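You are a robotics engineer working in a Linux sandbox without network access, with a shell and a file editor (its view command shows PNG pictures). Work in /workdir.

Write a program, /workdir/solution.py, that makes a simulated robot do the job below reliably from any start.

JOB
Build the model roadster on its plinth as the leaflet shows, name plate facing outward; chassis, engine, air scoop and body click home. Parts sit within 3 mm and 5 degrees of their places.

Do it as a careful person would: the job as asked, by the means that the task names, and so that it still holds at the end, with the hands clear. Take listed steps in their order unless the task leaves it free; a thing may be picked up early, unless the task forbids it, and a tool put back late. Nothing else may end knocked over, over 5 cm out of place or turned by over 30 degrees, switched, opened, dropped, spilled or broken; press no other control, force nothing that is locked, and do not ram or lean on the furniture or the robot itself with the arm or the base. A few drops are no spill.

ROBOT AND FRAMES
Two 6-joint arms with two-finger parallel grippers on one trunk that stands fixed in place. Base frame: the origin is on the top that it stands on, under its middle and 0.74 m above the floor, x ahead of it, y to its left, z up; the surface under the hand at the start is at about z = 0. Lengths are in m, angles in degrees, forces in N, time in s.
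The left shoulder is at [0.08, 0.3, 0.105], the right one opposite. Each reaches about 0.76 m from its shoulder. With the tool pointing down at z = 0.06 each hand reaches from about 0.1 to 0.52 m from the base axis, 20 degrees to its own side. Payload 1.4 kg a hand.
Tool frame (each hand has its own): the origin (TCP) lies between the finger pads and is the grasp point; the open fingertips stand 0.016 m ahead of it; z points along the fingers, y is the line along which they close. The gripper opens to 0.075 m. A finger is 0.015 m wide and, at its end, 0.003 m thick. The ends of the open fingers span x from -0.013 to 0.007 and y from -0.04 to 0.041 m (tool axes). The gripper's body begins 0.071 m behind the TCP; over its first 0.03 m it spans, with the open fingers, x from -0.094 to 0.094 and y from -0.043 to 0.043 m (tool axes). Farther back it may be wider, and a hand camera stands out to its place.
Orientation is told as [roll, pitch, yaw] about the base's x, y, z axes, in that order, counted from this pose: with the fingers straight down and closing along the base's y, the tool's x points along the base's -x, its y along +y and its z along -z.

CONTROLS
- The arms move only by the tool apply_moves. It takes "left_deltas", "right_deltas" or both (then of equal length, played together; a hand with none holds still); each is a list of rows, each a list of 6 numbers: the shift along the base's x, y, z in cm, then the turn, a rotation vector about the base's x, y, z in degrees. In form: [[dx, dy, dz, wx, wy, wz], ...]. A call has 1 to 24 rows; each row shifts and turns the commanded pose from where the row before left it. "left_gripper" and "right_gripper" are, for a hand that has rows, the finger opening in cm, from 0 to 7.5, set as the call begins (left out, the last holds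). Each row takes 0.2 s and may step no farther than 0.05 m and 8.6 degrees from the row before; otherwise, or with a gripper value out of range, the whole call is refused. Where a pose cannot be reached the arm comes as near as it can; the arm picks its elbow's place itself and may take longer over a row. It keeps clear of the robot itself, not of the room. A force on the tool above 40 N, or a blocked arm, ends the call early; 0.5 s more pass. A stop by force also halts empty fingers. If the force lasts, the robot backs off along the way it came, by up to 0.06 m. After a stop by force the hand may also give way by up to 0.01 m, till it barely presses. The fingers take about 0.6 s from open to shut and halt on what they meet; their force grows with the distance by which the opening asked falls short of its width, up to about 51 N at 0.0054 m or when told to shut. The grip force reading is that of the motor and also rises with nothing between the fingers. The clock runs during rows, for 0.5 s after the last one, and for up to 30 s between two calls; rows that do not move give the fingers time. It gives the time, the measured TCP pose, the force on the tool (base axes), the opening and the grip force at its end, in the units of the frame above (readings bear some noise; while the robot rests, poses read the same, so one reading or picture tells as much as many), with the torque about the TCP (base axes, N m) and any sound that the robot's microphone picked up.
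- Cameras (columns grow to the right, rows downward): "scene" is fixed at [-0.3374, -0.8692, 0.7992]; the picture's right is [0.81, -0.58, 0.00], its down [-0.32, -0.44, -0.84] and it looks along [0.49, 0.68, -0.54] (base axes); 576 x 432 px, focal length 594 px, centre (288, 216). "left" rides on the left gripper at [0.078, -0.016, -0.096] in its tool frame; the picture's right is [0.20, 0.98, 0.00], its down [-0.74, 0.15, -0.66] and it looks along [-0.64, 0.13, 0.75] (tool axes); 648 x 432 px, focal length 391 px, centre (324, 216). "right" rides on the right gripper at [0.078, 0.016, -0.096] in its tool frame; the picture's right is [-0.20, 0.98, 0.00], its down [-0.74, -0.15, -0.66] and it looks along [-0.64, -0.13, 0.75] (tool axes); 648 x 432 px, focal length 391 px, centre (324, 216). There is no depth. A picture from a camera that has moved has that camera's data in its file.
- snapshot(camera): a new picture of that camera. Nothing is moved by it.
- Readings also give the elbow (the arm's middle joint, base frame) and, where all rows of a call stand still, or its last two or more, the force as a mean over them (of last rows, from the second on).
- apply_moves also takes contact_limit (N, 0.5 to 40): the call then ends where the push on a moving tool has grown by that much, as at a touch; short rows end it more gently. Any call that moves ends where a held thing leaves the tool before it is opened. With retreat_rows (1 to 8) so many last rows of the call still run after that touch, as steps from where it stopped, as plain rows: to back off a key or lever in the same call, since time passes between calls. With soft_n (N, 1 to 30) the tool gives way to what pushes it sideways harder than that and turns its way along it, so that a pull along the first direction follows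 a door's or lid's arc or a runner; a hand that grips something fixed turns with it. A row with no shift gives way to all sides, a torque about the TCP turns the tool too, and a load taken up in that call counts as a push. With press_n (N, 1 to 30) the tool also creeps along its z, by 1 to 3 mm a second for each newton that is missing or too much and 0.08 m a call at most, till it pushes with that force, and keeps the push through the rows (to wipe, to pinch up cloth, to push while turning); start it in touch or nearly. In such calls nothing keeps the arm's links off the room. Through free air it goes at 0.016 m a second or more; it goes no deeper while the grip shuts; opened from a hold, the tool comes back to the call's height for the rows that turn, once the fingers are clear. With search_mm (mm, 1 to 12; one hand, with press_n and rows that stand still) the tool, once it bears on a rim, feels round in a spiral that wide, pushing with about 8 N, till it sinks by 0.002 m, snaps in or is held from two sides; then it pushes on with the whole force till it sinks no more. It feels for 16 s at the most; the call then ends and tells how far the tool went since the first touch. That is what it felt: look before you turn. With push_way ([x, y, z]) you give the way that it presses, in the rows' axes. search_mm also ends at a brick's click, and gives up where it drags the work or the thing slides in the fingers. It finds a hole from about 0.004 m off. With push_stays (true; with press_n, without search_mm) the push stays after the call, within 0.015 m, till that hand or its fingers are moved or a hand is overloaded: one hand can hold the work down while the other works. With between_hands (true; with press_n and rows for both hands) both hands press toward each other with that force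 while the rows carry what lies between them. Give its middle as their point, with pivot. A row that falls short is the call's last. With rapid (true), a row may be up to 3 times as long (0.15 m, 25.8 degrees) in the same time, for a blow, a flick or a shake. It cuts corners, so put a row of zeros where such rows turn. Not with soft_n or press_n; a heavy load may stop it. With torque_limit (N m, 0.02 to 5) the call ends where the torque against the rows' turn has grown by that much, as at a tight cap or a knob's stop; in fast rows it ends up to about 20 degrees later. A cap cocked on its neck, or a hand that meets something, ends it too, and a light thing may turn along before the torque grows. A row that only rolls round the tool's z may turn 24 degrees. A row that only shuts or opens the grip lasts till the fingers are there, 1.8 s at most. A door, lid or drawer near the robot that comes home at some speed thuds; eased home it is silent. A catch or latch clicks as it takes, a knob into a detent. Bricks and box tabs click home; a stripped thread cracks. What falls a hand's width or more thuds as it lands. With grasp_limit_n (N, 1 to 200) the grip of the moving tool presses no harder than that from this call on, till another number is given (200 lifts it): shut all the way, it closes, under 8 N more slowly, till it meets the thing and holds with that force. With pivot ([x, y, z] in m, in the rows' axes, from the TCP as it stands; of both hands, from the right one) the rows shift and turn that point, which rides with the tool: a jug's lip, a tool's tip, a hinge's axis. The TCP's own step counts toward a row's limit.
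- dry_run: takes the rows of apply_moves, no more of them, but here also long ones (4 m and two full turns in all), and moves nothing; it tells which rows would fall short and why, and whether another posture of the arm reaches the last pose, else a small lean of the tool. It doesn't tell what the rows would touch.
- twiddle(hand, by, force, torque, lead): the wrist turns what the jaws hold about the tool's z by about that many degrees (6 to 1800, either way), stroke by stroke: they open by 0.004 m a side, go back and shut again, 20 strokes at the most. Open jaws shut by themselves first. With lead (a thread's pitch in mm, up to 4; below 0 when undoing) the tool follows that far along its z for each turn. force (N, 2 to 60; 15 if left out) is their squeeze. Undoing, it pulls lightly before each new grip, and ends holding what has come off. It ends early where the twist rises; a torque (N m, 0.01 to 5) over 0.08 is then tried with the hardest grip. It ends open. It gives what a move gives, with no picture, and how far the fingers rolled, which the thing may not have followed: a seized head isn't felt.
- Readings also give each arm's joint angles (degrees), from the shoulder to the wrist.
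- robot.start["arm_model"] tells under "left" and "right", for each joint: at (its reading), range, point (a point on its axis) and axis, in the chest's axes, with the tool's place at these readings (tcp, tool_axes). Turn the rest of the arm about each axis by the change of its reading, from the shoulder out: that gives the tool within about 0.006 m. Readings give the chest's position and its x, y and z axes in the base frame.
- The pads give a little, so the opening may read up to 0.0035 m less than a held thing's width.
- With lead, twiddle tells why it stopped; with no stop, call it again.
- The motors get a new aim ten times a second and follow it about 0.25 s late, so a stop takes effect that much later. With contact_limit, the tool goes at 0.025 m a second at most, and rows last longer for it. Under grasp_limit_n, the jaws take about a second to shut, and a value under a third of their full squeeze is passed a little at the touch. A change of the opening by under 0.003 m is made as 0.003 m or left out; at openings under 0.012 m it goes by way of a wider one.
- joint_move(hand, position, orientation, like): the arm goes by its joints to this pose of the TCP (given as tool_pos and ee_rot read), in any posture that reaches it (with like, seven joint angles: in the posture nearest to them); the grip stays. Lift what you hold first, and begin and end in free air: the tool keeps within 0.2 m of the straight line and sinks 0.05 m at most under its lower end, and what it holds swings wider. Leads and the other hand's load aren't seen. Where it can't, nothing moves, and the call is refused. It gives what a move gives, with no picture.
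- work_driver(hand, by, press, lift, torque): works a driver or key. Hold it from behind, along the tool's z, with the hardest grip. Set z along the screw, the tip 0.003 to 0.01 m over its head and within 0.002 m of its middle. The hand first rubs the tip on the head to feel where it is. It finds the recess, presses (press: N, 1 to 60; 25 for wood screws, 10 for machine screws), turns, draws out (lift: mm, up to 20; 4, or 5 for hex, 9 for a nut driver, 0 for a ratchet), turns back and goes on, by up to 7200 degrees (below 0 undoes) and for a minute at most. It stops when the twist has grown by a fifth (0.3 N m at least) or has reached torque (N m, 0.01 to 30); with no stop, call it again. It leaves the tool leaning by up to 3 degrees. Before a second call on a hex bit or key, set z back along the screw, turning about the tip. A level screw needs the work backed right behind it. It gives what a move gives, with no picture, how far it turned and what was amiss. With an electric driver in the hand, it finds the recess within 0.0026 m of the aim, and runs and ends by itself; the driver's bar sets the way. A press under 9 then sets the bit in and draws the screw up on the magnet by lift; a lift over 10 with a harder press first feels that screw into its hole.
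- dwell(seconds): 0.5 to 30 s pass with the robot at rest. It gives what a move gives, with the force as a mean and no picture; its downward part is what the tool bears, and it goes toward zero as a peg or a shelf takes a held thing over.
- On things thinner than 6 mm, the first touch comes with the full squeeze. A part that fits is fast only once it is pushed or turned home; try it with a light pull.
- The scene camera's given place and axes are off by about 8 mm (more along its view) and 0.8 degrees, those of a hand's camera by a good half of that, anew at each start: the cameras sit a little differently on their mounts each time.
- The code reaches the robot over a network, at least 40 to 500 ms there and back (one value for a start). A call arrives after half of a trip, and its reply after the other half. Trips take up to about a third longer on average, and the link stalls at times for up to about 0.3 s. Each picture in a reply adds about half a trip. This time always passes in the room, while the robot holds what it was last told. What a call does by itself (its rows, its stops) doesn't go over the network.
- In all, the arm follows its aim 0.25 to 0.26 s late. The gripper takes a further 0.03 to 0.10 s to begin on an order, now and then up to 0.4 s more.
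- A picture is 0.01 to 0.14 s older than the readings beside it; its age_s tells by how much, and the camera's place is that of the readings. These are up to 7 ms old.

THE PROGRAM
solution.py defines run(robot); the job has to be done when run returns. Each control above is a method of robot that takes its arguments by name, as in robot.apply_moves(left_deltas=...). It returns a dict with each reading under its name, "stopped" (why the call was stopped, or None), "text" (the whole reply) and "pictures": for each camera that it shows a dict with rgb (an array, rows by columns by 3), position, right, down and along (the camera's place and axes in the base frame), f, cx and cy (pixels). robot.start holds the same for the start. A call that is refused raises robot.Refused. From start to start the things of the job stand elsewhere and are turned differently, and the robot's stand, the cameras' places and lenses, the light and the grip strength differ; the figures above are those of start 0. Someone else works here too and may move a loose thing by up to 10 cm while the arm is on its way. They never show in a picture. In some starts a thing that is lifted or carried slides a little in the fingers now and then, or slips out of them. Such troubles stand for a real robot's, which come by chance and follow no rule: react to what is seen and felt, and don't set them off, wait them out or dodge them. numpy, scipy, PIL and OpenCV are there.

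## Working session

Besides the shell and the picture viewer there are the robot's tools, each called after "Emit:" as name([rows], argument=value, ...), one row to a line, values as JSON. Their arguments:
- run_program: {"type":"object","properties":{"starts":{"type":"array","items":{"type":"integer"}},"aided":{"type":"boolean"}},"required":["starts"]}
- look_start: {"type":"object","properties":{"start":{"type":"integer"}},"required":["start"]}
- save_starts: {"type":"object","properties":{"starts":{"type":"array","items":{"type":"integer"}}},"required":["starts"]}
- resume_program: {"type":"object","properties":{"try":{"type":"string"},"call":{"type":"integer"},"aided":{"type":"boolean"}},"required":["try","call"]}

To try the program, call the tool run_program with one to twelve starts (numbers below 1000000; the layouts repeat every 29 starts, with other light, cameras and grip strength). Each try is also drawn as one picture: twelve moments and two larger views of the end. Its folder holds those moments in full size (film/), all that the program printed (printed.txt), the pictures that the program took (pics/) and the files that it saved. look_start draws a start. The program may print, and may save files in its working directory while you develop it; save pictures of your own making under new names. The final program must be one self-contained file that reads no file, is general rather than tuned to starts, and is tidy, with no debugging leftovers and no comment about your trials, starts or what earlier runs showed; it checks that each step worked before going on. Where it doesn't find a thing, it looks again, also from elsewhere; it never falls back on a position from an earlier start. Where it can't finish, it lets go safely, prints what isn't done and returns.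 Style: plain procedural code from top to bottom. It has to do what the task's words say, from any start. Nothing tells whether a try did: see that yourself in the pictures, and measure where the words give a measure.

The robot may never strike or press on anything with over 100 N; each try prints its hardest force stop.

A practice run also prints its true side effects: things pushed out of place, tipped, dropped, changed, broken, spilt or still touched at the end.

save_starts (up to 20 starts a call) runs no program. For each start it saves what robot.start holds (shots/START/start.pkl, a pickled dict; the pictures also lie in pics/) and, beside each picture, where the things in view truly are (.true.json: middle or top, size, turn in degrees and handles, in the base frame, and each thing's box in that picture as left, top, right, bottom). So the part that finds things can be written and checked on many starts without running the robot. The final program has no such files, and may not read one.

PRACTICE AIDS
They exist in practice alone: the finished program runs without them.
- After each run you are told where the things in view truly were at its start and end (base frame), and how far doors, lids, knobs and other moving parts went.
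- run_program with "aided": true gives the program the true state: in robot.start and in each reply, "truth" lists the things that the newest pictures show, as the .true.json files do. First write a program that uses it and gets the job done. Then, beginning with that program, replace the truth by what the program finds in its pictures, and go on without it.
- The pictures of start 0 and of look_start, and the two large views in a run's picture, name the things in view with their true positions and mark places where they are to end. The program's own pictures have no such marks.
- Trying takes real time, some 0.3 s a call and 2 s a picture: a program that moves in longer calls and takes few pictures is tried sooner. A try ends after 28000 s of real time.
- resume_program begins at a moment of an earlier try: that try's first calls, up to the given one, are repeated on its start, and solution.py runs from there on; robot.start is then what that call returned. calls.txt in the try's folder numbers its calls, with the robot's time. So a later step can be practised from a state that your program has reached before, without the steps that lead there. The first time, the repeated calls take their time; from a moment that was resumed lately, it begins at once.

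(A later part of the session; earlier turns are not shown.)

```bash
cd /workdir; cat dev/base.py; cat dev/p3.py; cat dev/cal1.py
```

```text
import numpy as np, time, os, pickle, cv2
from scipy.spatial.transform import Rotation as Rot
np.set_printoptions(precision=4,suppress=True,linewidth=200)
R0=np.diag([-1.,1,-1])
def rot_of(rpy): return Rot.from_euler('xyz',rpy,degrees=True).as_matrix()@R0
def rpy_of(R): return Rot.from_matrix(R@R0).as_euler('xyz',degrees=True)
def Rx(a): c,s=np.cos(a),np.sin(a); return np.array([[1,0,0],[0,c,-s],[0,s,c]])
def Ry(a): c,s=np.cos(a),np.sin(a); return np.array([[c,0,s],[0,1,0],[-s,0,c]])
def Rz(a): c,s=np.cos(a),np.sin(a); return np.array([[c,-s,0],[s,c,0],[0,0,1]])
D=np.pi/180
def pose(R,p): T=np.eye(4);T[:3,:3]=R;T[:3,3]=p;return T
SIDE={'left':1,'right':-1}
LO=np.radians([-148,-88,-88,-178,-88,-118]);HI=np.radians([148,118,85,-2,88,118])
def joints(r,h):
    q=r[h+'_joint angles'];s=SIDE[h]
    return np.radians([-s*q[0],q[1],q[3]-90,q[4]-90,s*(q[5]-90),s*q[6]])
def fk(h,a):
    R=Rz(a[0]);p=np.array([.06,.3*SIDE[h],.105])+R@[.02,0,0]
    R=R@Ry(a[1]);p=p+R@[0,0,.264]
    R=R@Ry(a[2]);p=p+R@[.245,0,.06]
    R=R@Ry(a[3]);p=p+R@[0,0,-.074]
    R=R@Rx(a[4])@Rz(a[5])@R0
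    return pose(R,p+R@[.044,0,.1663])
def ik(h,T):
    R=T[:3,:3];W=T[:3,3]-R@[.044,0,.1663]-[.06,.3*SIDE[h],.105]
    a0=np.arctan2(W[1],W[0]);M=Rz(-a0)@R@R0
    a4=np.arcsin(np.clip(-M[1,2],-1,1));pit=np.arctan2(M[0,2],M[2,2]);a5=np.arctan2(M[1,0],M[1,1])
    x=np.hypot(W[0],W[1])-.02+.074*np.sin(pit);z=W[2]+.074*np.cos(pit)
    l1,l2=.264,np.hypot(.245,.06);c=(x*x+z*z-l1*l1-l2*l2)/(2*l1*l2)
    if abs(c)>1: return None
    e=np.arccos(c);a1=np.arctan2(x,z)-np.arctan2(l2*np.sin(e),l1+l2*np.cos(e));a2=e-np.arctan2(.245,.06)
    return np.array([a0,a1,a2,pit-a1-a2,a4,a5])
def reach(h,T,m=2):
    a=ik(h,T)
    return a is not None and (a>LO+m*D).all() and (a<HI-m*D).all() and a[2]>-62*D
def init(robot):
    global CMD,LAST,RB,SH
    RB=robot;LAST=robot.start;SH=[]
    CMD={h:meas(h) for h in('left','right')}
def meas(h,r=None):
    r=r or LAST
    return pose(rot_of(r[h+'_ee_rot']),r[h+'_tool_pos'])
def delta(A,B): return np.r_[(B[:3,3]-A[:3,3])*100,Rot.from_matrix(B[:3,:3]@A[:3,:3].T).as_rotvec(degrees=True)]
def send(h,path,grip=None,**kw):
    global LAST
    rows=[];A=CMD[h]
    for B in path: rows.append([float(v) for v in delta(A,B)]);A=B
    while rows:
        a={h+'_deltas':rows[:24]}; rows=rows[24:]
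        if grip is not None: a[h+'_gripper']=grip
        LAST=RB.apply_moves(**a,**kw)
        if LAST['stopped']: print('STOPPED',LAST['stopped']);CMD[h]=meas(h);return LAST
    CMD[h]=path[-1]
    e=delta(CMD[h],meas(h))
    odd=[l for l in LAST['text'].split('\n') if not l.startswith(('left_','right_','clock','chest')) and 'allow a turn' not in l]
    if odd: print('ODD',odd,e.round(1),(ik(h,CMD[h])/D).round(0),CMD[h][:3,3])
    if np.linalg.norm(e[:3])>.8 or np.linalg.norm(e[3:])>2.5:
        print('SHORT',e.round(1),(ik(h,CMD[h])/D).round(0),(joints(LAST,h)/D).round(0));CMD[h]=meas(h)
    return LAST
def line(A,B,step=.04,ang=8):
    d=delta(A,B);n=max(1,int(np.ceil(max(np.linalg.norm(d[:3])/100/step,np.linalg.norm(d[3:])/ang))))
    return [pose(Rot.from_rotvec(d[3:]*k/n,degrees=True).as_matrix()@A[:3,:3],A[:3,3]+d[:3]/100*k/n) for k in range(1,n+1)]
def jline(h,A,B,zmin=None):
    a,b=ik(h,A),ik(h,B);n=1
    while True:
        P=[fk(h,a+(b-a)*k/n) for k in range(n+1)]
        if all(np.linalg.norm(d[:3])<4.5 and np.linalg.norm(d[3:])<8.3 for d in [delta(x,y) for x,y in zip(P,P[1:])]): return P[1:]
        n+=1
def go(h,T,step=.04,ang=8,grip=None,**kw): return send(h,line(CMD[h],T,step,ang),grip,**kw)
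def snap(c,tag=''):
    global LAST
    r=RB.snapshot(camera=c)
    d={k:v for k,v in {**LAST,**r}.items() if k not in('text',)};d['cam']=c;d['tag']=tag
    pickle.dump(d,open('snap%03d.pkl'%len(SH),'wb'));SH.append(1)
    return r
def unit(v): v=np.array(v,float);return v/np.linalg.norm(v)
def cam_in_tool(h):
    p=RB.start['pictures'][h];C=pose(np.c_[p['right'],p['down'],p['along']],p['position'])
    return np.linalg.inv(meas(h,RB.start))@C
def balls(h,T):
    a=ik(h,T);R=Rz(a[0])@Ry(a[1]+a[2]+a[3]);W=T[:3,3]-T[:3,:3]@[.044,0,.1663]
    L=[(T[:3,:3]@p+T[:3,3],r) for p,r in (([0,.04,.01],.008),([0,-.04,.01],.008),([-.02,.05,-.04],.025),([-.02,-.05,-.04],.025),([-.044,.03,-.095],.05),([-.044,-.03,-.095],.05),([.078,-.016*SIDE[h],-.1],.025))]
    return L+[(W,.045),(W+R@[.06,0,0],.045),(W+R@[0,0,.074],.05),(W+R@[.05,0,.05],.04)]
def safe(h,T,lx,zmin=.042):
    if not reach(h,T): return False
    for p,r in balls(h,T):
        if p[2]-r<zmin: return False
        if p[2]<.32 and (lx+.51*p[2]-p[0])*.89<r+.012: return False
    return True
def view(h,P,az,el,dist,px=(324,95)):
    # camera looks at P, heading az, el from vertical
    C=cam_in_tool(h);ray=C[:3,:3]@unit([(px[0]-324)/391,(px[1]-216)/391,1])
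    base=np.arctan2(-ray[0],ray[2])
    R=Rz(az*D)@Ry(base-el*D)@R0
    return pose(R,np.array(P)-R@(C[:3,3]+ray*dist))
def fly(h,T,lx):
    for up in (0,.04,.08):
        A=CMD[h].copy();B=T.copy();A[2,3]+=up;B[2,3]+=up
        if ik(h,A) is None or ik(h,B) is None: continue
        P=(line(CMD[h],A) if up else [])+jline(h,A,B)+(line(B,T) if up else [])
        if all(safe(h,X,lx,.035) for X in P): send(h,P);return True
    print('no path');return False
from shapefit import *
src=open('p2.py').read();exec(src[src.index('p=dict'):src.index('M=build')])
p.update(h=14,bh=38,by=7.5,bw=18.7,fx=66,rx=-58,rg=13,fg=12,cw=1.6,ch=2,cy=38.5,cl=8,sy=-58.5,sx=32,sw=6,sh=8,ix=27.5,iw=2.3)
views=[]
for run,k,T,T0,s in pickle.load(open('plinthviews.pkl','rb')):
    d=load(run,k);pic=mkpic(d)
    if s<.6: T,s=coarse(build(make(p),2),views[-1]['T'],pic,shifts=(-5,0,5))
    else: T=shifted(T,[0,0,-.0018])
    views.append(dict(pic=pic,T=T,T0=T0,k=k,run=run))
M=shapefit(make,p,[k for k in p if k not in('r','bh')],views,2,rounds=(1.2,1,1,.8,.8,.8))
pickle.dump([(v['run'],v['k'],v['T'],v['T0'],v['s']) for v in views],open('plinthviews.pkl','wb'))
L=[]
for v in (views[6],views[7],views[5]):
    im=overlay(v['pic'],[(M,v['T'])],4,False);L.append(im[-700:,-1000:]);L.append(im[-700:,:1000])
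mont(L,'/tmp/m.png',2)
from lib import *
from scipy.optimize import least_squares
R0=np.diag([-1.,1,-1]);SIDE={'left':1,'right':-1}
def rot_of(rpy): return Rotation.from_euler('xyz',rpy,degrees=True).as_matrix()@R0
def joints(r,h):
    q=r[h+'_joint angles'];s=SIDE[h]
    return np.radians([-s*q[0],q[1],q[3]-90,q[4]-90,s*(q[5]-90),s*q[6]])
def chain(h,a):
    O=[];A=[];R=np.eye(3);p=np.array([.06,.3*SIDE[h],.105])
    for k,(ax,l) in enumerate(((2,[.02,0,0]),(1,[0,0,.264]),(1,[.245,0,.06]),(1,[0,0,-.074]),(0,[0,0,0]),(2,[-.044,0,-.1663]))):
        O.append(p);A.append(R[:,ax]);R=R@turn(np.eye(3)[ax]*a[k]);p=p+R@l
    return np.array(O),np.array(A),pose(R@R0,p)
def torque(h,a):
    O,A,T=chain(h,a);c=[O[0],(O[1]+O[2])/2,(O[2]+O[3])/2,O[4],O[4],carry(T,[-.03,0,-.1])];m=[0,1.4,1,.45,.4,.8]
    return np.array([sum(A[j]@np.cross(c[k]-O[j],[0,0,-9.81*m[k]]) for k in range(j,6)) for j in range(6)])
def ik(h,T):
    R=T[:3,:3];W=T[:3,3]-R@[.044,0,.1663]-[.06,.3*SIDE[h],.105]
    a0=np.arctan2(W[1],W[0]);M=rz(-a0)@R@R0
    a4=np.arcsin(np.clip(-M[1,2],-1,1));pit=np.arctan2(M[0,2],M[2,2]);a5=np.arctan2(M[1,0],M[1,1])
    x=np.hypot(W[0],W[1])-.02+.074*np.sin(pit);z=W[2]+.074*np.cos(pit)
    l1,l2=.264,np.hypot(.245,.06);c=(x*x+z*z-l1*l1-l2*l2)/(2*l1*l2)
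    e=np.arccos(c);a1=np.arctan2(x,z)-np.arctan2(l2*np.sin(e),l1+l2*np.cos(e));a2=e-np.arctan2(.245,.06)
    return np.array([a0,a1,a2,pit-a1-a2,a4,a5])
def mount(st,h):
    d=pickle.load(open(f'/workdir/shots/{st}/start.pkl','rb'))
    return inv(pose(rot_of(d[h+'_ee_rot']),d[h+'_tool_pos']))@mkpic(d,h)['pose']
if __name__=='__main__':
  V=pickle.load(open('plinthviews.pkl','rb'))
  for run in('007_start24','007_start18'):
   for h in('left','right'):
    S=[]
    for r,k,T,T0,s in V:
        d=load(r,k)
        if r!=run or d['cam']!=h: continue
        pic=mkpic(d);C=pic['pose'];Ct=T0@inv(T)@C;tool=C@inv(mount(int(run[9:]),h));a=ik(h,tool);O,A,F=chain(h,a)
        S.append((C,Ct,a,O,A,tool,torque(h,a),T0,k))
    print(run,h,len(S))
    print(' X read spread',np.std([between(np.eye(4),inv(s[5])@s[0])[:3] for s in S],0)*1000, np.mean([(inv(s[5])@s[0])[:3,3] for s in S],0)*1000)
    for name,use in (('base+cam','BX'),('joint+cam+plinth','JXP'),('base+joint+cam','BJX'),('base+joint+cam+sag','BJXS'),('base+cam+sag','BXS'),('joint+cam+plinth+sag','JXPS')):
        def res(x,pr=True):
            B,X,J,Sg,P=x[:6]*('B'in use),x[6:12],x[12:18]*('J'in use),x[18:24]*('S'in use),x[24:27]*('P'in use);out=[]
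            for C,Ct,a,O,A,tool,tq,T0,k in S:
                F=chain(h,a+(J+Sg*tq)*DEG)[2]@inv(chain(h,a)[2])
                c0=np.array([.3,.15*SIDE[h],.05]);Bm=pose(p=c0)@pose(turn(B[3:]*DEG),B[:3]*MM)@pose(p=-c0)
                Cp=Bm@F@C@pose(turn(X[3:]*DEG),X[:3]*MM)
                Cq=nudged(T0,np.r_[P[:2]*MM,0,0,0,P[2]*DEG])@inv(T0)@Ct
                look=inv(Cq)@pose(p=T0[:3,3])
                out.append(between(Cp@look,Cq@look)/np.r_[[MM*.3]*3,[DEG*.15]*3])
            return np.r_[np.ravel(out),x/np.r_[[10]*3,[3]*3,[5]*3,[1]*3,[3]*6,[.3]*6,1,1,.5]] if pr else np.array(out)*np.r_[[.3]*3,[.15]*3]
        x=least_squares(res,np.zeros(27)).x
        print('  ',name,'rms',res(x,False).std(0).round(2),'B',x[:6].round(1),'X',x[6:12].round(1),'J',x[12:18].round(1),'S',x[18:24].round(2))
```

```bash
cd /workdir; cat dev/p2.py dev/f2.py dev/e3.py dev/e4.py dev/show.py dev/mont.py dev/tab.py; python3 dev/tab.py | head -80
```

```text
from shapefit import *
p=dict(h=12,bx=30,bw=18.5,by=8,bc=2,bh=38,fx=66.5,fg=12,rx=-59.5,rg=13.5,cw=2,ch=2,cy=39,cl=8.5,sy=-59,sx=32.5,sw=6.5,sh=7,ix=27.5,iw=2.5,r=.7)
def make(p):
    g=type('P',(),p);h=g.h
    L=[(block(both(115),both(67.5),(0,h),g.r),'slate','smooth'),(block(both(g.bx),around(g.by,g.bw),(h,g.bh),g.bc),'slate','sharp')]
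    L[0]=(block(both(115-g.r),both(67.5-g.r),(0,h)),'slate','sharp')
    for x in (g.fx-g.fg,g.fx+g.fg,g.rx-g.rg,g.rx+g.rg):
        for y in (g.by-g.cy,g.by+g.cy): L.append((block(around(x,g.cw),around(y,g.cl),(h,h+g.ch)),'slate','sharp'))
    L+=[(block(both(g.sx),around(g.sy,g.sw),(h,h+g.sh)),'slate','sharp'),(block(both(g.ix),around(g.sy,g.iw),(h,h+g.sh)),'black','hole')]
    return L
M=build(make(p),2);views=[]
for run in('007_start24','007_start18'):
  for k in range(nsnap(run)):
    d=load(run,k)
    if d['tag']!='model plinth': continue
    pic=mkpic(d);T0=true_pose(truth(d,'model plinth')[0],[0,0,19])
    T,s=coarse(M,T0,pic,shifts=(-10,0,10))
    views.append(dict(pic=pic,T=T,T0=T0,k=k,run=run))
M=shapefit(make,p,[k for k in p if k not in('r',)],views,2,rounds=(3,2,2,1.5,1.2,1,1,1))
for v in views: print(v['run'],v['k'],v['pic']['cam'],round(v['s'],2),between(v['T0'],v['T'])/np.r_[[MM]*3,[DEG]*3])
mont([overlay(v['pic'],[(M,v['T'])],1.5,False,text=v['k']) for v in views[0:24:4]],'/tmp/m.png',2)
pickle.dump([(v['run'],v['k'],v['T'],v['T0'],v['s']) for v in views],open('plinthviews.pkl','wb'))
from shapefit import *
from cal1 import rot_of,mount
Z=[16,14,6,-6,-14,-24,-34,-44,-52]
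p={}
for k,(xn,xb,tn,tb,yi) in enumerate(zip([4.5,6.3,6.7,7.2,7.5,8,8.3,8.6,9],[-2.5,-6,-14,-25,-32,-42,-55,-73,-94],[2,3,4.5,7,9,14,19,24,28],[2,3,4,5,7,9,12,16,20],[0]*9)):
    p.update({f'xn{k}':xn,f'xb{k}':xb,f'tn{k}':tn,f'tb{k}':tb})
p['lean']=0
def make(p,side):
    S=[np.array([(p[f'xn{k}'],p['lean']*(16-z)/68,z),(p[f'xb{k}'],p['lean']*(16-z)/68,z),(p[f'xn{k}'],p[f'tn{k}'],z),(p[f'xb{k}'],p[f'tb{k}'],z)])*[1,side,1] for k,z in enumerate(Z)]
    return [(np.vstack([a,b]),'black','smooth') for a,b in zip(S,S[1:])]
groups=[]
for h,ks in(('left',range(6)),('right',range(6,12))):
    X=mount(24,h);V=[]
    for k in ks:
        d=load('008',k);pic=mkpic(d);pic['pose']=X;pic['free'][:]=False;pic['free'][3:330,3:-3]=True;V.append((pic,d[h+'_opening']))
    groups.append(dict(V=V,T=np.eye(4),W=belief(10,.6)))
for k in range(12,24):
    d=load('008',k);pic=mkpic(d)
    pic['free'][:]=False;pic['free'][3:-3,3:-3]=True
    m=np.zeros((432,648),np.uint8)
    for q in [[(210,178),(224,178),(250,250),(255,432),(20,432),(60,340)],[(430,143),(445,143),(648,300),(648,432),(470,432)]]: cv2.fillPoly(m,[np.array(q)],1)
    pic['free']&=cv2.dilate(m,np.ones((9,9)))==0
    groups.append(dict(V=[(pic,d['left_opening'])],T=shifted(pose(rot_of(d['left_ee_rot']),d['left_tool_pos']),[-.008,0,.016]),W=belief(15,4)))
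free=[k for k in p if k not in ('xn1','xb1')];p0=dict(p)
def fingers(Ms,w): return [(Ms[s],pose(p=[0,s*w/2,0])) for s in(1,-1)]
Ms={s:build(make(p,s),1.5) for s in(1,-1)}
for g in groups:
    g['T0']=g['T'];best=None;pic,w=g['V'][0]
    for a in (-12,-6,0,6,12):
      for b in (-12,-6,0,6,12):
        T,s,_=fit(fingers(Ms,w),shifted(g['T'],pic['pose'][:3,:3]@[a*MM,b*MM,0]),[pic],(),g['W'],g['T0'],(6,3,1.5),200)
        if best is None or s>best[1]: best=(T,s)
    g['T']=best[0];print(best[1])
for sp in (4,3,3,2,2,2,1.5,1.5,1.2,1,1,1,1):
    Ms={s:build(make(p,s),1.5) for s in(1,-1)};dE={}
    for s,M in Ms.items():
        pcs=make(p,s);src=M['source'];a=src[:,0].astype(int);b=src[:,1].astype(int);t=src[:,2:];off=8*M['piece'];V0=np.vstack([c[0] for c in pcs]);dE[s]=[]
        for k in free:
            q=dict(p);q[k]+=.01;dV=(np.vstack([c[0] for c in make(q,s)])-V0)/.01*MM;dE[s].append(dV[off+a]*(1-t)+dV[off+b]*t)
        dE[s]=np.array(dE[s])
    n=len(free);N=n+6*len(groups);H=np.zeros((N,N));G_=np.zeros(N);H[:n,:n]=np.eye(n)/4;G_[:n]=[(p0[k]-p[k])/4 for k in free];sc=[]
    for j,g in enumerate(groups):
        T=g['T'];sl=slice(n+6*j,n+6*j+6);H[sl,sl]+=g['W'];G_[sl]+=g['W']@between(T,g['T0']);ws=[]
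        for pic,w in g['V']:
            th=[(M,T@L) for M,L in fingers(Ms,w)]
            for s,(M,U) in zip((1,-1),th):
                i=outline(pic,M,U,th,2500)
                if len(i)<3: continue
                P=carry(U,M['edge'][i]);o,wt,ac,_=match_edges(pic,P,M['way'][i]@U[:3,:3].T,sp);G=pixel_gain(pic,P,ac)
                J=np.zeros((len(i),N));J[:,sl]=np.c_[G,np.cross(P-T[:3,3],G)];J[:,:n]=np.einsum('kij,ij->ik',dE[s][:,i],G@U[:3,:3]);ws.append(wt.mean());wt=wt/5
                H+=J.T@(J*wt[:,None]);G_+=J.T@(wt*o)
        sc.append(np.mean(ws))
    st=1.2*np.linalg.solve(H,G_)
    for k,d in zip(free,st): p[k]+=d
    for j,g in enumerate(groups): g['T']=nudged(g['T'],st[n+6*j:n+6*j+6])
print(np.round(sc,2))
for k,z in enumerate(Z): print(z,[round(float(p[f'{a}{k}']),1) for a in('xn','xb','tn','tb')])
print(p['lean'],[between(np.eye(4),g['T'])/np.r_[[MM]*3,[DEG]*3] for g in groups[:2]])
mont([overlay(pic,[(M,g['T']@L) for M,L in fingers(Ms,w)],1.4,False) for g,j in ((groups[0],0),(groups[0],4),(groups[1],0),(groups[1],3),(groups[5],0),(groups[7],0)) for pic,w in [g['V'][j]]],'/tmp/m.png',2)
def run(robot):
    init(robot)
    tr=robot.start['truth']
    lx=[t for t in tr if t['name']=='coach parts board'][0]['centre'][0]+.24-.0965
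    print(lx)
    home={h:CMD[h] for h in CMD}
    for h,names in (('left',['thin-tyred axle','fat-tyred axle','model radiator','model engine','air scoop','model chassis','model plinth']),('right',['bucket seat','spare wheel','model windscreen','name plate','roadster body','model plinth'])):
      for n in names:
        for t in [t for t in tr if t['name']==n]:
          for az,el in [(az,el) for az in (-150,-110,-70,-30,10,50,90,130) for el in (15,55)]:
            if el==15 and az not in (-110,-30,50,130): continue
            d0=.2 if n in('model plinth',) else .15 if n=='model chassis' else .09
            for d in np.arange(d0,d0+.12,.01):
                T=view(h,t['centre'],az,el,d)
                if safe(h,T,lx): break
            else: continue
            if fly(h,T,lx): snap(h,n);print(len(SH)-1,n,az,el,round(d,2))
      fly(h,home[h],lx)
def run(robot):
    init(robot)
    tr=robot.start['truth']
    lx=[t for t in tr if t['name']=='coach parts board'][0]['centre'][0]+.24-.0965
    home={h:CMD[h] for h in CMD}
    for h,names in (('left',['model plinth','model chassis']),('right',['model plinth','roadster body'])):
      for n in names:
        for t in [t for t in tr if t['name']==n]:
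          for az,el,d0 in [(az,el,d) for d in ((.2,.28) if n=='model plinth' else (.2,)) for az in (-150,-120,-90,-60,-30,0,30,60,90,120,150) for el in (12,42)]:
            for d in np.arange(d0,d0+.05,.01):
                T=view(h,t['centre'],az,el,d,(324,105))
                if safe(h,T,lx): break
            else: continue
            if fly(h,T,lx): snap(h,n);print(len(SH)-1,n,az,el,round(d,2))
      fly(h,home[h],lx)
import sys,pickle,glob,cv2,numpy as np
sys.path.insert(0,'/workdir/dev')
from mont import mont
def load(run,k): return pickle.load(open(sorted(glob.glob(f'/workdir/runs/{run}*'))[0]+f'/snap{k:03d}.pkl','rb'))
def img(d): return d['pictures'][d['cam']]['rgb'][:,:,::-1].copy()
def bright(im,g=0.7): return (255*(im/255.)**g).astype(np.uint8)
if __name__=='__main__':
    run=sys.argv[1];cols=int(sys.argv[2]);w,h=map(int,sys.argv[3].split('x'));sc=float(sys.argv[4]);L=[]
    for k in map(int,sys.argv[5:]):
        im=img(load(run,k));y0=max(0,95-h//2);im=im[y0:y0+h,324-w//2:324+w//2]
        im=cv2.resize(bright(cv2.rotate(im,cv2.ROTATE_180)),None,fx=sc,fy=sc,interpolation=cv2.INTER_CUBIC)
        cv2.putText(im,str(k),(3,15),0,.5,(0,255,255));L.append(im)
    mont(L,'/tmp/m.png',cols)
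import sys,cv2,numpy as np
def mont(files,out,cols=2,scale=1.0):
    ims=[cv2.imread(f) if isinstance(f,str) else f for f in files]
    if scale!=1: ims=[cv2.resize(i,None,fx=scale,fy=scale,interpolation=cv2.INTER_CUBIC if scale>1 else cv2.INTER_AREA) for i in ims]
    h=max(i.shape[0] for i in ims); w=max(i.shape[1] for i in ims)
    rows=(len(ims)+cols-1)//cols
    M=np.zeros((rows*h,cols*w,3),np.uint8)
    for k,i in enumerate(ims): M[k//cols*h:k//cols*h+i.shape[0],k%cols*w:k%cols*w+i.shape[1]]=i
    cv2.imwrite(out,M)
if __name__=='__main__':
    mont(sys.argv[4:],sys.argv[1],int(sys.argv[2]),float(sys.argv[3]))
import json,glob,pickle,numpy as np
from collections import defaultdict
T=defaultdict(list)
for s in range(32):
    seen={}
    for c in ['scene','left','right']:
        try: d=json.load(open(f'shots/{s}/pics/000_{c}.true.json'))
        except: continue
        for t in d['things']:
            seen[(t['name'],tuple(t['centre']))]=t
    for (n,c),t in seen.items(): T[n].append((s,c,t.get('yaw'),t.get('tilt'),t.get('size')))
for n,l in T.items():
    print(n,len(l),set(tuple(x[4]) for x in l if x[4]))
    print('  ',' | '.join(f"{s}:{c[0]:.2f},{c[1]:.2f},{c[2]*1000:.0f} {y and int(y)}{' T%d'%t if t else ''}" for s,c,y,t,_ in l))
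model plinth 32 {(0.23, 0.135, 0.038)}
   0:0.24,0.02,19 -114 | 1:0.22,0.11,19 -88 | 2:0.25,0.08,19 24 | 3:0.38,-0.07,19 -94 | 4:0.34,0.05,19 -169 | 5:0.27,0.08,19 -89 | 6:0.37,0.06,19 16 | 7:0.31,0.07,19 147 | 8:0.39,0.08,19 -176 | 9:0.36,0.01,19 166 | 10:0.31,0.07,19 3 | 11:0.27,0.10,19 -173 | 12:0.32,0.03,19 174 | 13:0.35,0.04,19 -172 | 14:0.34,0.12,19 -175 | 15:0.32,0.06,19 166 | 16:0.32,-0.05,19 1 | 17:0.22,0.10,19 171 | 18:0.36,0.08,19 -164 | 19:0.27,-0.09,19 -25 | 20:0.30,0.07,19 -87 | 21:0.34,-0.05,19 4 | 22:0.37,0.08,19 -98 | 23:0.35,0.05,19 11 | 24:0.28,0.03,19 -90 | 25:0.35,-0.03,19 13 | 26:0.30,0.06,19 -167 | 27:0.30,0.11,19 95 | 28:0.33,0.01,19 -99 | 29:0.24,0.02,19 -114 | 30:0.22,0.11,19 -88 | 31:0.25,0.08,19 24
thin-tyred axle 32 {(0.032, 0.081, 0.032)}
   0:0.39,0.37,22 114 | 1:0.25,0.44,22 -2 T3 | 2:0.34,0.40,22 0.0 T3 | 3:0.39,0.25,22 0.0 T3 | 4:0.39,0.40,22 0.0 T3 | 5:0.34,0.40,22 0.0 T2 | 6:0.39,0.41,22 -1 T3 | 7:0.38,0.41,22 -1 T3 | 8:0.39,0.40,22 0.0 T3 | 9:0.39,0.30,22 0.0 T3 | 10:0.39,0.40,22 0.0 T3 | 11:0.34,0.40,22 2 T3 | 12:0.34,0.35,22 -2 T3 | 13:0.39,0.40,22 0.0 T3 | 14:0.34,0.40,22 0.0 T3 | 15:0.38,0.41,22 -12 T2 | 16:0.39,0.25,22 0.0 T3 | 17:0.30,0.41,22 98 | 18:0.39,0.40,22 0.0 T3 | 19:0.34,0.25,22 0.0 T3 | 20:0.34,0.40,22 0.0 T3 | 21:0.39,0.30,22 0.0 T3 | 22:0.34,0.40,22 0.0 T3 | 23:0.34,0.40,22 7 T3 | 24:0.32,0.37,22 2 T3 | 25:0.39,0.30,22 0.0 T3 | 26:0.34,0.40,22 0.0 T3 | 27:0.39,0.45,22 0.0 T3 | 28:0.34,0.35,22 0.0 T3 | 29:0.39,0.37,22 114 | 30:0.25,0.44,22 -2 T3 | 31:0.34,0.40,22 0.0 T3
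fat-tyred axle 32 {(0.038, 0.093, 0.038)}
   0:0.26,0.21,25 -101 | 1:0.24,0.31,25 -2 T2 | 2:0.38,0.26,25 -176 | 3:0.38,0.13,25 0.0 T2 | 4:0.38,0.28,25 0.0 T2 | 5:0.31,0.28,26 -147 T4 | 6:0.38,0.28,25 -1 T2 | 7:0.28,0.35,25 169 | 8:0.41,0.24,23 175 T4 | 9:0.38,0.18,25 0.0 T2 | 10:0.38,0.28,25 0.0 T2 | 11:0.34,0.28,25 2 T2 | 12:0.34,0.23,25 -2 T2 | 13:0.50,0.38,23 -61 T4 | 14:0.33,0.28,25 0.0 T2 | 15:0.40,0.29,25 -12 T82 | 16:0.38,0.13,25 0.0 T2 | 17:0.28,0.28,25 0.0 T2 | 18:0.38,0.28,25 0.0 T2 | 19:0.33,0.13,25 0.0 T2 | 20:0.33,0.28,25 0.0 T2 | 21:0.38,0.18,25 0.0 T2 | 22:0.33,0.28,25 0.0 T2 | 23:0.32,0.14,19 95 T143 | 24:0.35,0.23,25 173 | 25:0.38,0.18,25 0.0 T2 | 26:0.33,0.28,25 0.0 T2 | 27:0.38,0.33,25 0.0 T2 | 28:0.33,0.23,25 0.0 T2 | 29:0.26,0.21,25 -101 | 30:0.24,0.31,25 -2 T2 | 31:0.38,0.26,25 -176
model radiator 32 {(0.012, 0.047, 0.03)}
   0:0.40,0.14,15 -93 | 1:0.34,0.31,21 160 | 2:0.45,0.21,15 -179 | 3:0.46,0.21,21 -140 | 4:0.30,0.20,9 90 T98 | 5:0.29,0.41,21 -170 | 6:0.39,0.20,15 -85 | 7:0.44,0.29,21 168 | 8:0.50,0.19,15 156 | 9:0.47,0.15,21 -74 | 10:0.48,0.24,21 -25 | 11:0.41,0.23,21 -91 | 12:0.25,0.19,21 -137 | 13:0.46,0.24,21 135 | 14:0.38,0.32,21 -168 | 15:0.49,0.32,15 169 | 16:0.46,0.12,21 180 | 17:0.35,0.23,21 157 | 18:0.51,0.26,6 12 T90 | 19:0.41,0.14,21 2 | 20:0.42,0.26,21 68 | 21:0.45,0.20,21 73 | 22:0.39,0.37,21 -87 | 23:0.41,0.23,21 104 | 24:0.40,0.23,21 -178 | 25:0.48,0.20,21 -82 | 26:0.40,0.24,21 -114 | 27:0.48,0.24,15 -44 | 28:0.42,0.18,21 129 | 29:0.40,0.14,15 -93 | 30:0.34,0.31,21 160 | 31:0.45,0.21,15 -179
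bucket seat 58 {(0.027, 0.02, 0.032)}
   0:0.39,0.04,16 -85 | 0:0.35,-0.25,22 96 | 1:0.25,-0.05,22 -79 | 1:0.37,-0.18,14 153 T90 | 2:0.23,-0.06,14 -47 T90 | 2:0.31,-0.14,22 -41 | 3:0.38,-0.22,20 77 T16 | 3:0.39,-0.35,22 -104 | 4:0.41,-0.18,22 -11 | 5:0.35,-0.07,20 -76 T20 | 5:0.45,-0.10,20 -33 T16 | 6:0.41,-0.08,22 98 | 6:0.41,-0.19,22 25 | 7:0.28,-0.09,22 45 | 8:0.32,-0.05,16 -27 | 8:0.40,-0.19,22 -39 | 9:0.41,-0.17,19 11 T21 | 9:0.49,-0.22,22 129 | 10:0.39,-0.05,14 -125 T90 | 10:0.29,-0.29,22 172 | 11:0.36,-0.07,19 -16 T17 | 11:0.28,-0.29,22 -153 | 12:0.34,-0.16,22 -90 | 12:0.42,-0.13,22 -178 | 13:0.29,-0.09,22 83 | 14:0.38,-0.05,16 -39 | 14:0.38,-0.22,22 6 | 15:0.38,-0.09,22 78 | 15:0.32,-0.25,22 -72 | 16:0.41,-0.23,22 -116 | 16:0.47,-0.45,19 -84 T15 | 17:0.33,-0.06,16 -120 | 17:0.14,-0.27,14 -7 T90 | 18:0.47,-0.23,22 18 | 19:0.37,-0.23,22 26 | 19:0.30,-0.33,22 172 | 20:0.34,-0.07,20 129 T16 | 20:0.43,-0.31,19 -69 T13 | 21:0.39,-0.21,22 -90 | 21:0.49,-0.26,22 -29 | 22:0.34,-0.09,22 -154 | 22:0.41,-0.33,10 0.0 T90 | 23:0.37,-0.11,22 -90 | 23:0.40,-0.20,22 5 | 24:0.36,-0.14,22 -65 | 24:0.28,-0.30,22 -120 | 25:0.38,-0.17,22 95 | 25:0.33,-0.40,19 -99 T16 | 26:0.30,-0.06,16 22 | 26:0.30,-0.31,21 40 T19 | 27:0.42,-0.04,22 36 | 28:0.36,-0.16,22 -29 | 28:0.28,-0.35,22 25 | 29:0.39,0.04,16 -85 | 29:0.35,-0.25,22 96 | 30:0.37,-0.18,14 153 T90 | 31:0.23,-0.06,14 -47 T90 | 31:0.31,-0.14,22 -41
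spare wheel 30 {(0.03, 0.03, 0.009)}
   0:0.32,-0.32,15 -86 | 2:0.30,-0.25,15 -80 | 3:0.40,-0.40,15 -89 | 4:0.38,-0.28,15 -83 | 6:0.39,-0.26,15 -85 | 7:0.38,-0.26,15 -92 | 8:0.38,-0.27,15 -85 | 9:0.40,-0.36,15 -92 | 10:0.38,-0.26,15 -91 | 11:0.34,-0.26,15 -89 | 12:0.34,-0.30,15 -90 | 13:0.39,-0.26,15 -90 | 14:0.34,-0.27,15 -86 | 15:0.40,-0.26,15 -83 | 16:0.39,-0.40,15 -86 | 17:0.29,-0.26,15 -91 | 18:0.38,-0.28,15 -78 | 19:0.34,-0.41,15 -90 | 20:0.34,-0.26,15 -90 | 21:0.39,-0.35,15 -90 | 22:0.34,-0.26,15 -90 | 23:0.37,-0.25,15 -90 | 24:0.34,-0.31,15 -93 | 25:0.38,-0.35,15 -91 | 26:0.34,-0.26,15 -90 | 27:0.40,-0.22,15 -88 | 28:0.35,-0.31,15 -90 | 29:0.32,-0.32,15 -86 | 30:0.24,-0.21,15 -90 | 31:0.30,-0.25,15 -80
model windscreen 31 {(0.004, 0.048, 0.028)}
   0:0.38,-0.20,20 -176 | 1:0.31,-0.09,20 -180 | 2:0.35,-0.12,20 -170 | 3:0.47,-0.28,20 -179 | 4:0.44,-0.15,20 -173 | 5:0.41,-0.14,20 -180 | 6:0.45,-0.13,20 -175 | 7:0.46,-0.14,20 178 | 8:0.44,-0.14,20 -175 | 9:0.47,-0.25,20 178 | 10:0.46,-0.14,20 179 | 11:0.41,-0.14,20 -179 | 12:0.41,-0.18,20 180 | 13:0.46,-0.14,20 180 | 14:0.40,-0.14,20 -176 | 15:0.46,-0.13,20 -173 | 16:0.46,-0.27,20 -176 | 17:0.36,-0.14,20 179 | 18:0.42,-0.14,20 -168 | 19:0.41,-0.28,20 180 | 20:0.41,-0.14,20 -180 | 21:0.46,-0.23,20 180 | 22:0.41,-0.14,20 180 | 23:0.45,-0.13,20 -180 | 24:0.42,-0.19,20 177 | 25:0.46,-0.23,20 179 | 26:0.41,-0.14,20 180 | 28:0.42,-0.19,20 -180 | 29:0.38,-0.20,20 -176 | 30:0.31,-0.09,20 -180 | 31:0.35,-0.12,20 -170
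name plate 32 {(0.054, 0.004, 0.026)}
   0:0.39,-0.30,19 -86 | 1:0.31,-0.19,19 -90 | 2:0.37,-0.22,19 -80 | 3:0.47,-0.39,19 -89 | 4:0.45,-0.25,19 -83 | 5:0.41,-0.24,19 -90 | 6:0.46,-0.24,19 -85 | 7:0.45,-0.25,19 -92 | 8:0.45,-0.24,19 -85 | 9:0.47,-0.35,19 -92 | 10:0.46,-0.24,19 -91 | 11:0.41,-0.25,19 -89 | 12:0.41,-0.29,19 -90 | 13:0.46,-0.24,19 -90 | 14:0.41,-0.24,19 -86 | 15:0.47,-0.23,19 -83 | 16:0.47,-0.38,19 -86 | 17:0.36,-0.24,19 -91 | 18:0.45,-0.25,19 -78 | 19:0.41,-0.39,19 -90 | 20:0.41,-0.24,19 -90 | 21:0.46,-0.34,19 -90 | 22:0.41,-0.24,19 -90 | 23:0.45,-0.24,19 -90 | 24:0.42,-0.30,19 -93 | 25:0.45,-0.33,19 -91 | 26:0.41,-0.24,19 -90 | 27:0.47,-0.20,19 -88 | 28:0.42,-0.30,19 -90 | 29:0.39,-0.30,19 -86 | 30:0.31,-0.19,19 -90 | 31:0.37,-0.22,19 -80
model chassis 32 {(0.176, 0.05, 0.025)}
   0:0.23,0.35,19 58 | 1:0.15,0.43,19 -90 | 2:0.22,0.34,19 -69 | 3:0.27,0.27,19 -58 | 4:0.27,0.37,18 71 T6 | 5:0.21,0.33,17 81 T8 | 6:0.28,0.29,19 118 | 7:0.26,0.24,18 171 T3 | 8:0.26,0.33,18 -36 T4 | 9:0.27,0.30,18 -141 T4 | 10:0.26,0.27,18 153 T3 | 11:0.24,0.29,19 81 | 12:0.26,0.33,19 71 | 13:0.27,0.41,18 -179 T4 | 14:0.24,0.36,19 -100 | 15:0.29,0.40,19 93 | 16:0.27,0.16,19 131 | 17:0.21,0.34,19 -90 | 18:0.31,0.34,19 -90 | 19:0.21,0.23,18 -38 T4 | 20:0.26,0.34,19 -90 | 21:0.27,0.22,19 73 | 22:0.26,0.34,19 -90 | 23:0.27,0.32,19 -83 | 24:0.25,0.30,19 -88 | 25:0.26,0.26,18 -121 T4 | 26:0.25,0.39,19 -81 | 27:0.26,0.44,18 113 T5 | 28:0.26,0.29,19 -90 | 29:0.23,0.35,19 58 | 30:0.15,0.43,19 -90 | 31:0.22,0.34,19 -69
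model engine 32 {(0.035, 0.036, 0.022)}
   0:0.42,0.23,17 173 | 1:0.32,0.45,17 -92 | 2:0.42,0.43,17 158 | 3:0.46,0.26,17 -90 | 4:0.45,0.25,17 114 | 5:0.45,0.40,15 17 T13 | 6:0.49,0.40,17 -173 | 7:0.50,0.40,15 -72 T16 | 8:0.50,0.40,15 -88 T19 | 9:0.48,0.33,17 -5 | 10:0.48,0.36,17 75 | 11:0.43,0.27,17 -22 | 12:0.40,0.33,17 -125 | 13:0.33,0.34,17 98 | 14:0.41,0.41,17 -90 | 15:0.48,0.39,16 -52 T15 | 16:0.48,0.25,17 -128 | 17:0.37,0.36,17 19 | 18:0.49,0.41,16 -162 T15 | 19:0.40,0.22,17 86 | 20:0.41,0.41,17 -90 | 21:0.45,0.27,17 -59 | 22:0.42,0.29,17 45 | 23:0.44,0.42,17 -106 T18 | 24:0.39,0.35,17 -105 | 25:0.47,0.29,17 -46 | 26:0.41,0.41,17 -90 | 27:0.49,0.45,16 154 T15 | 28:0.44,0.35,17 -110 | 29:0.42,0.23,17 173 | 30:0.32,0.45,17 -92 | 31:0.42,0.43,17 158
air scoop 32 {(0.022, 0.014, 0.015)}
   0:0.38,0.29,14 -132 | 1:0.34,0.37,14 57 | 2:0.39,0.36,14 42 | 3:0.27,0.15,14 74 | 4:0.45,0.36,14 14 | 5:0.41,0.34,14 -90 | 6:0.49,0.24,14 137 | 7:0.28,0.42,14 158 | 8:0.43,0.43,14 28 | 9:0.30,0.17,14 142 | 10:0.32,0.39,14 105 | 11:0.38,0.36,14 84 | 12:0.46,0.25,7 87 T90 | 13:0.33,0.24,14 34 | 14:0.42,0.32,14 -137 | 15:0.44,0.34,14 -99 | 16:0.28,0.05,8 -114 | 17:0.41,0.29,7 -119 T90 | 18:0.26,0.38,8 86 | 19:0.28,0.05,8 23 | 20:0.44,0.20,8 -25 | 21:0.50,0.14,7 80 T90 | 22:0.45,0.23,12 -116 T25 | 23:0.39,0.38,14 -5 | 24:0.44,0.19,12 -51 T22 | 25:0.50,0.15,7 -71 T90 | 26:0.41,0.37,14 0.0 | 27:0.46,0.39,14 -90 | 28:0.41,0.27,14 -102 | 29:0.38,0.29,14 -132 | 30:0.34,0.37,14 57 | 31:0.39,0.36,14 42
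roadster body 32 {(0.112, 0.058, 0.034)}
   0:0.22,-0.24,23 -169 | 1:0.13,-0.13,23 28 | 2:0.23,-0.24,23 -86 | 3:0.33,-0.41,23 -87 | 4:0.27,-0.24,23 -107 | 5:0.23,-0.12,23 -4 | 6:0.29,-0.14,23 -143 | 7:0.27,-0.21,23 26 | 8:0.30,-0.28,23 84 | 9:0.30,-0.27,23 -179 | 10:0.27,-0.15,23 125 | 11:0.26,-0.14,23 102 | 12:0.25,-0.24,23 167 | 13:0.29,-0.21,23 -42 | 14:0.23,-0.12,23 120 | 15:0.31,-0.13,23 -87 | 16:0.26,-0.24,21 -29 T4 | 17:0.17,-0.09,22 157 T5 | 18:0.29,-0.24,23 -83 | 19:0.23,-0.27,23 -90 | 20:0.22,-0.13,23 -50 T6 | 21:0.27,-0.33,23 168 | 22:0.22,-0.16,23 52 T7 | 23:0.30,-0.24,23 75 | 24:0.24,-0.17,23 -170 | 25:0.28,-0.30,23 17 | 26:0.23,-0.16,23 -16 | 27:0.30,-0.24,23 -39 | 28:0.24,-0.24,23 -7 | 29:0.22,-0.24,23 -169 | 30:0.13,-0.13,23 28 | 31:0.23,-0.24,23 -86
chassis parts board 32 {(0.24, 0.22, 0.009)}
   0:0.33,0.29,5 -90 | 1:0.24,0.38,5 -92 | 2:0.33,0.34,5 -90 | 3:0.38,0.19,5 -90 | 4:0.38,0.34,5 -90 | 5:0.33,0.34,5 -90 | 6:0.38,0.34,5 -91 | 7:0.38,0.34,5 -91 | 8:0.38,0.34,5 -90 | 9:0.38,0.24,5 -90 | 10:0.38,0.34,5 -90 | 11:0.34,0.34,5 -88 | 12:0.33,0.29,5 -92 | 13:0.39,0.34,5 -90 | 14:0.33,0.34,5 -90 | 15:0.36,0.35,5 -102 | 16:0.38,0.19,5 -90 | 17:0.28,0.34,5 -90 | 18:0.38,0.34,5 -90 | 19:0.33,0.19,5 -90 | 20:0.33,0.34,5 -90 | 21:0.38,0.24,5 -90 | 22:0.33,0.34,5 -90 | 23:0.34,0.33,5 -83 | 24:0.32,0.30,5 -88 | 25:0.38,0.24,5 -90 | 26:0.33,0.34,5 -90 | 27:0.38,0.39,5 -90 | 28:0.33,0.29,5 -90 | 29:0.33,0.29,5 -90 | 30:0.24,0.38,5 -92 | 31:0.33,0.34,5 -90
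coach parts board 32 {(0.22, 0.22, 0.016)}
   0:0.31,-0.26,8 -86 | 1:0.23,-0.14,8 -90 | 2:0.28,-0.19,8 -80 | 3:0.40,-0.34,8 -89 | 4:0.37,-0.21,8 -83 | 5:0.33,-0.19,8 -90 | 6:0.38,-0.20,8 -85 | 7:0.38,-0.19,8 -92 | 8:0.37,-0.20,8 -85 | 9:0.39,-0.30,8 -92 | 10:0.38,-0.19,8 -91 | 11:0.33,-0.20,8 -89 | 12:0.33,-0.24,8 -90 | 13:0.38,-0.19,8 -90 | 14:0.33,-0.20,8 -86 | 15:0.39,-0.19,8 -83 | 16:0.38,-0.33,8 -86 | 17:0.28,-0.19,8 -91 | 18:0.36,-0.21,8 -78 | 19:0.33,-0.34,8 -90 | 20:0.33,-0.19,8 -90 | 21:0.38,-0.29,8 -90 | 22:0.33,-0.19,8 -90 | 23:0.37,-0.19,8 -90 | 24:0.34,-0.24,8 -93 | 25:0.38,-0.28,8 -91 | 26:0.33,-0.19,8 -90 | 27:0.39,-0.15,8 -88 | 28:0.34,-0.25,8 -90 | 29:0.31,-0.26,8 -86 | 30:0.23,-0.14,8 -90 | 31:0.28,-0.19,8 -80
flannel 18 set()
   0:0.28,0.55,16 None | 1:0.18,0.65,16 None | 3:0.33,0.45,16 None | 4:0.33,0.60,16 None | 5:0.28,0.60,16 None | 7:0.33,0.60,16 None | 9:0.33,0.50,16 None | 12:0.28,0.55,16 None | 13:0.33,0.60,16 None | 16:0.33,0.45,16 None | 18:0.33,0.60,16 None | 21:0.33,0.50,16 None | 24:0.28,0.55,16 None | 25:0.33,0.50,16 None | 27:0.33,0.65,16 None | 28:0.28,0.55,16 None | 29:0.28,0.55,16 None | 30:0.18,0.65,16 None
roadster leaflet 22 {(0.42, 0.193, 0.265)}
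   1:0.47,0.12,133 -90 | 2:0.57,0.09,133 -91 | 4:0.62,0.08,133 -90 | 5:0.57,0.07,133 -90 | 6:0.61,0.05,133 -90 | 7:0.61,0.11,133 -90 | 8:0.62,0.07,133 -90 | 10:0.62,0.05,133 -90 | 11:0.57,-0.01,133 -90 | 13:0.62,0.11,133 -89 | 14:0.57,0.07,133 -90 | 15:0.62,0.07,133 -90 | 17:0.52,0.06,133 -91 | 18:0.62,0.04,133 -89 | 19:0.56,-0.14,133 -90 | 20:0.57,0.06,133 -91 | 22:0.57,0.07,133 -90 | 23:0.61,0.08,133 -87 | 26:0.56,0.09,133 -92 | 27:0.62,0.14,133 -89 | 30:0.47,0.12,133 -90 | 31:0.57,0.09,133 -91
orange t-shirt 1 set()
   27:0.12,-0.62,26 None
```

View /workdir/start0/pics/000_scene.png

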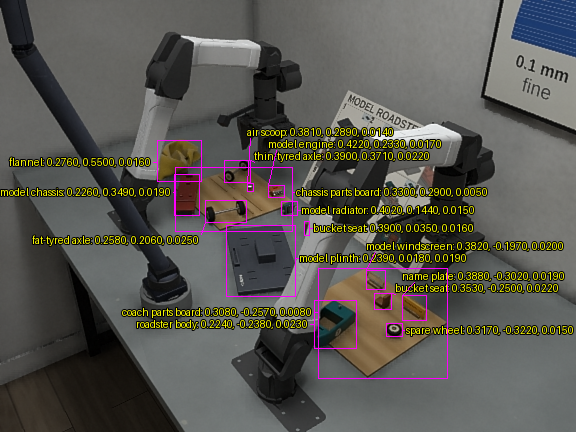

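```bash
cd /workdir; python3 dev/show.py 007_start24 3 560x300 1.1 17 18 19 20 21 22 23 24 25 26 27 28; cp /tmp/m.png /tmp/m1.png; python3 dev/show.py 006 2 500x300 1.8 42 43 44 45; cp /tmp/m.png /tmp/m2.png
```

```text
(no output)
```

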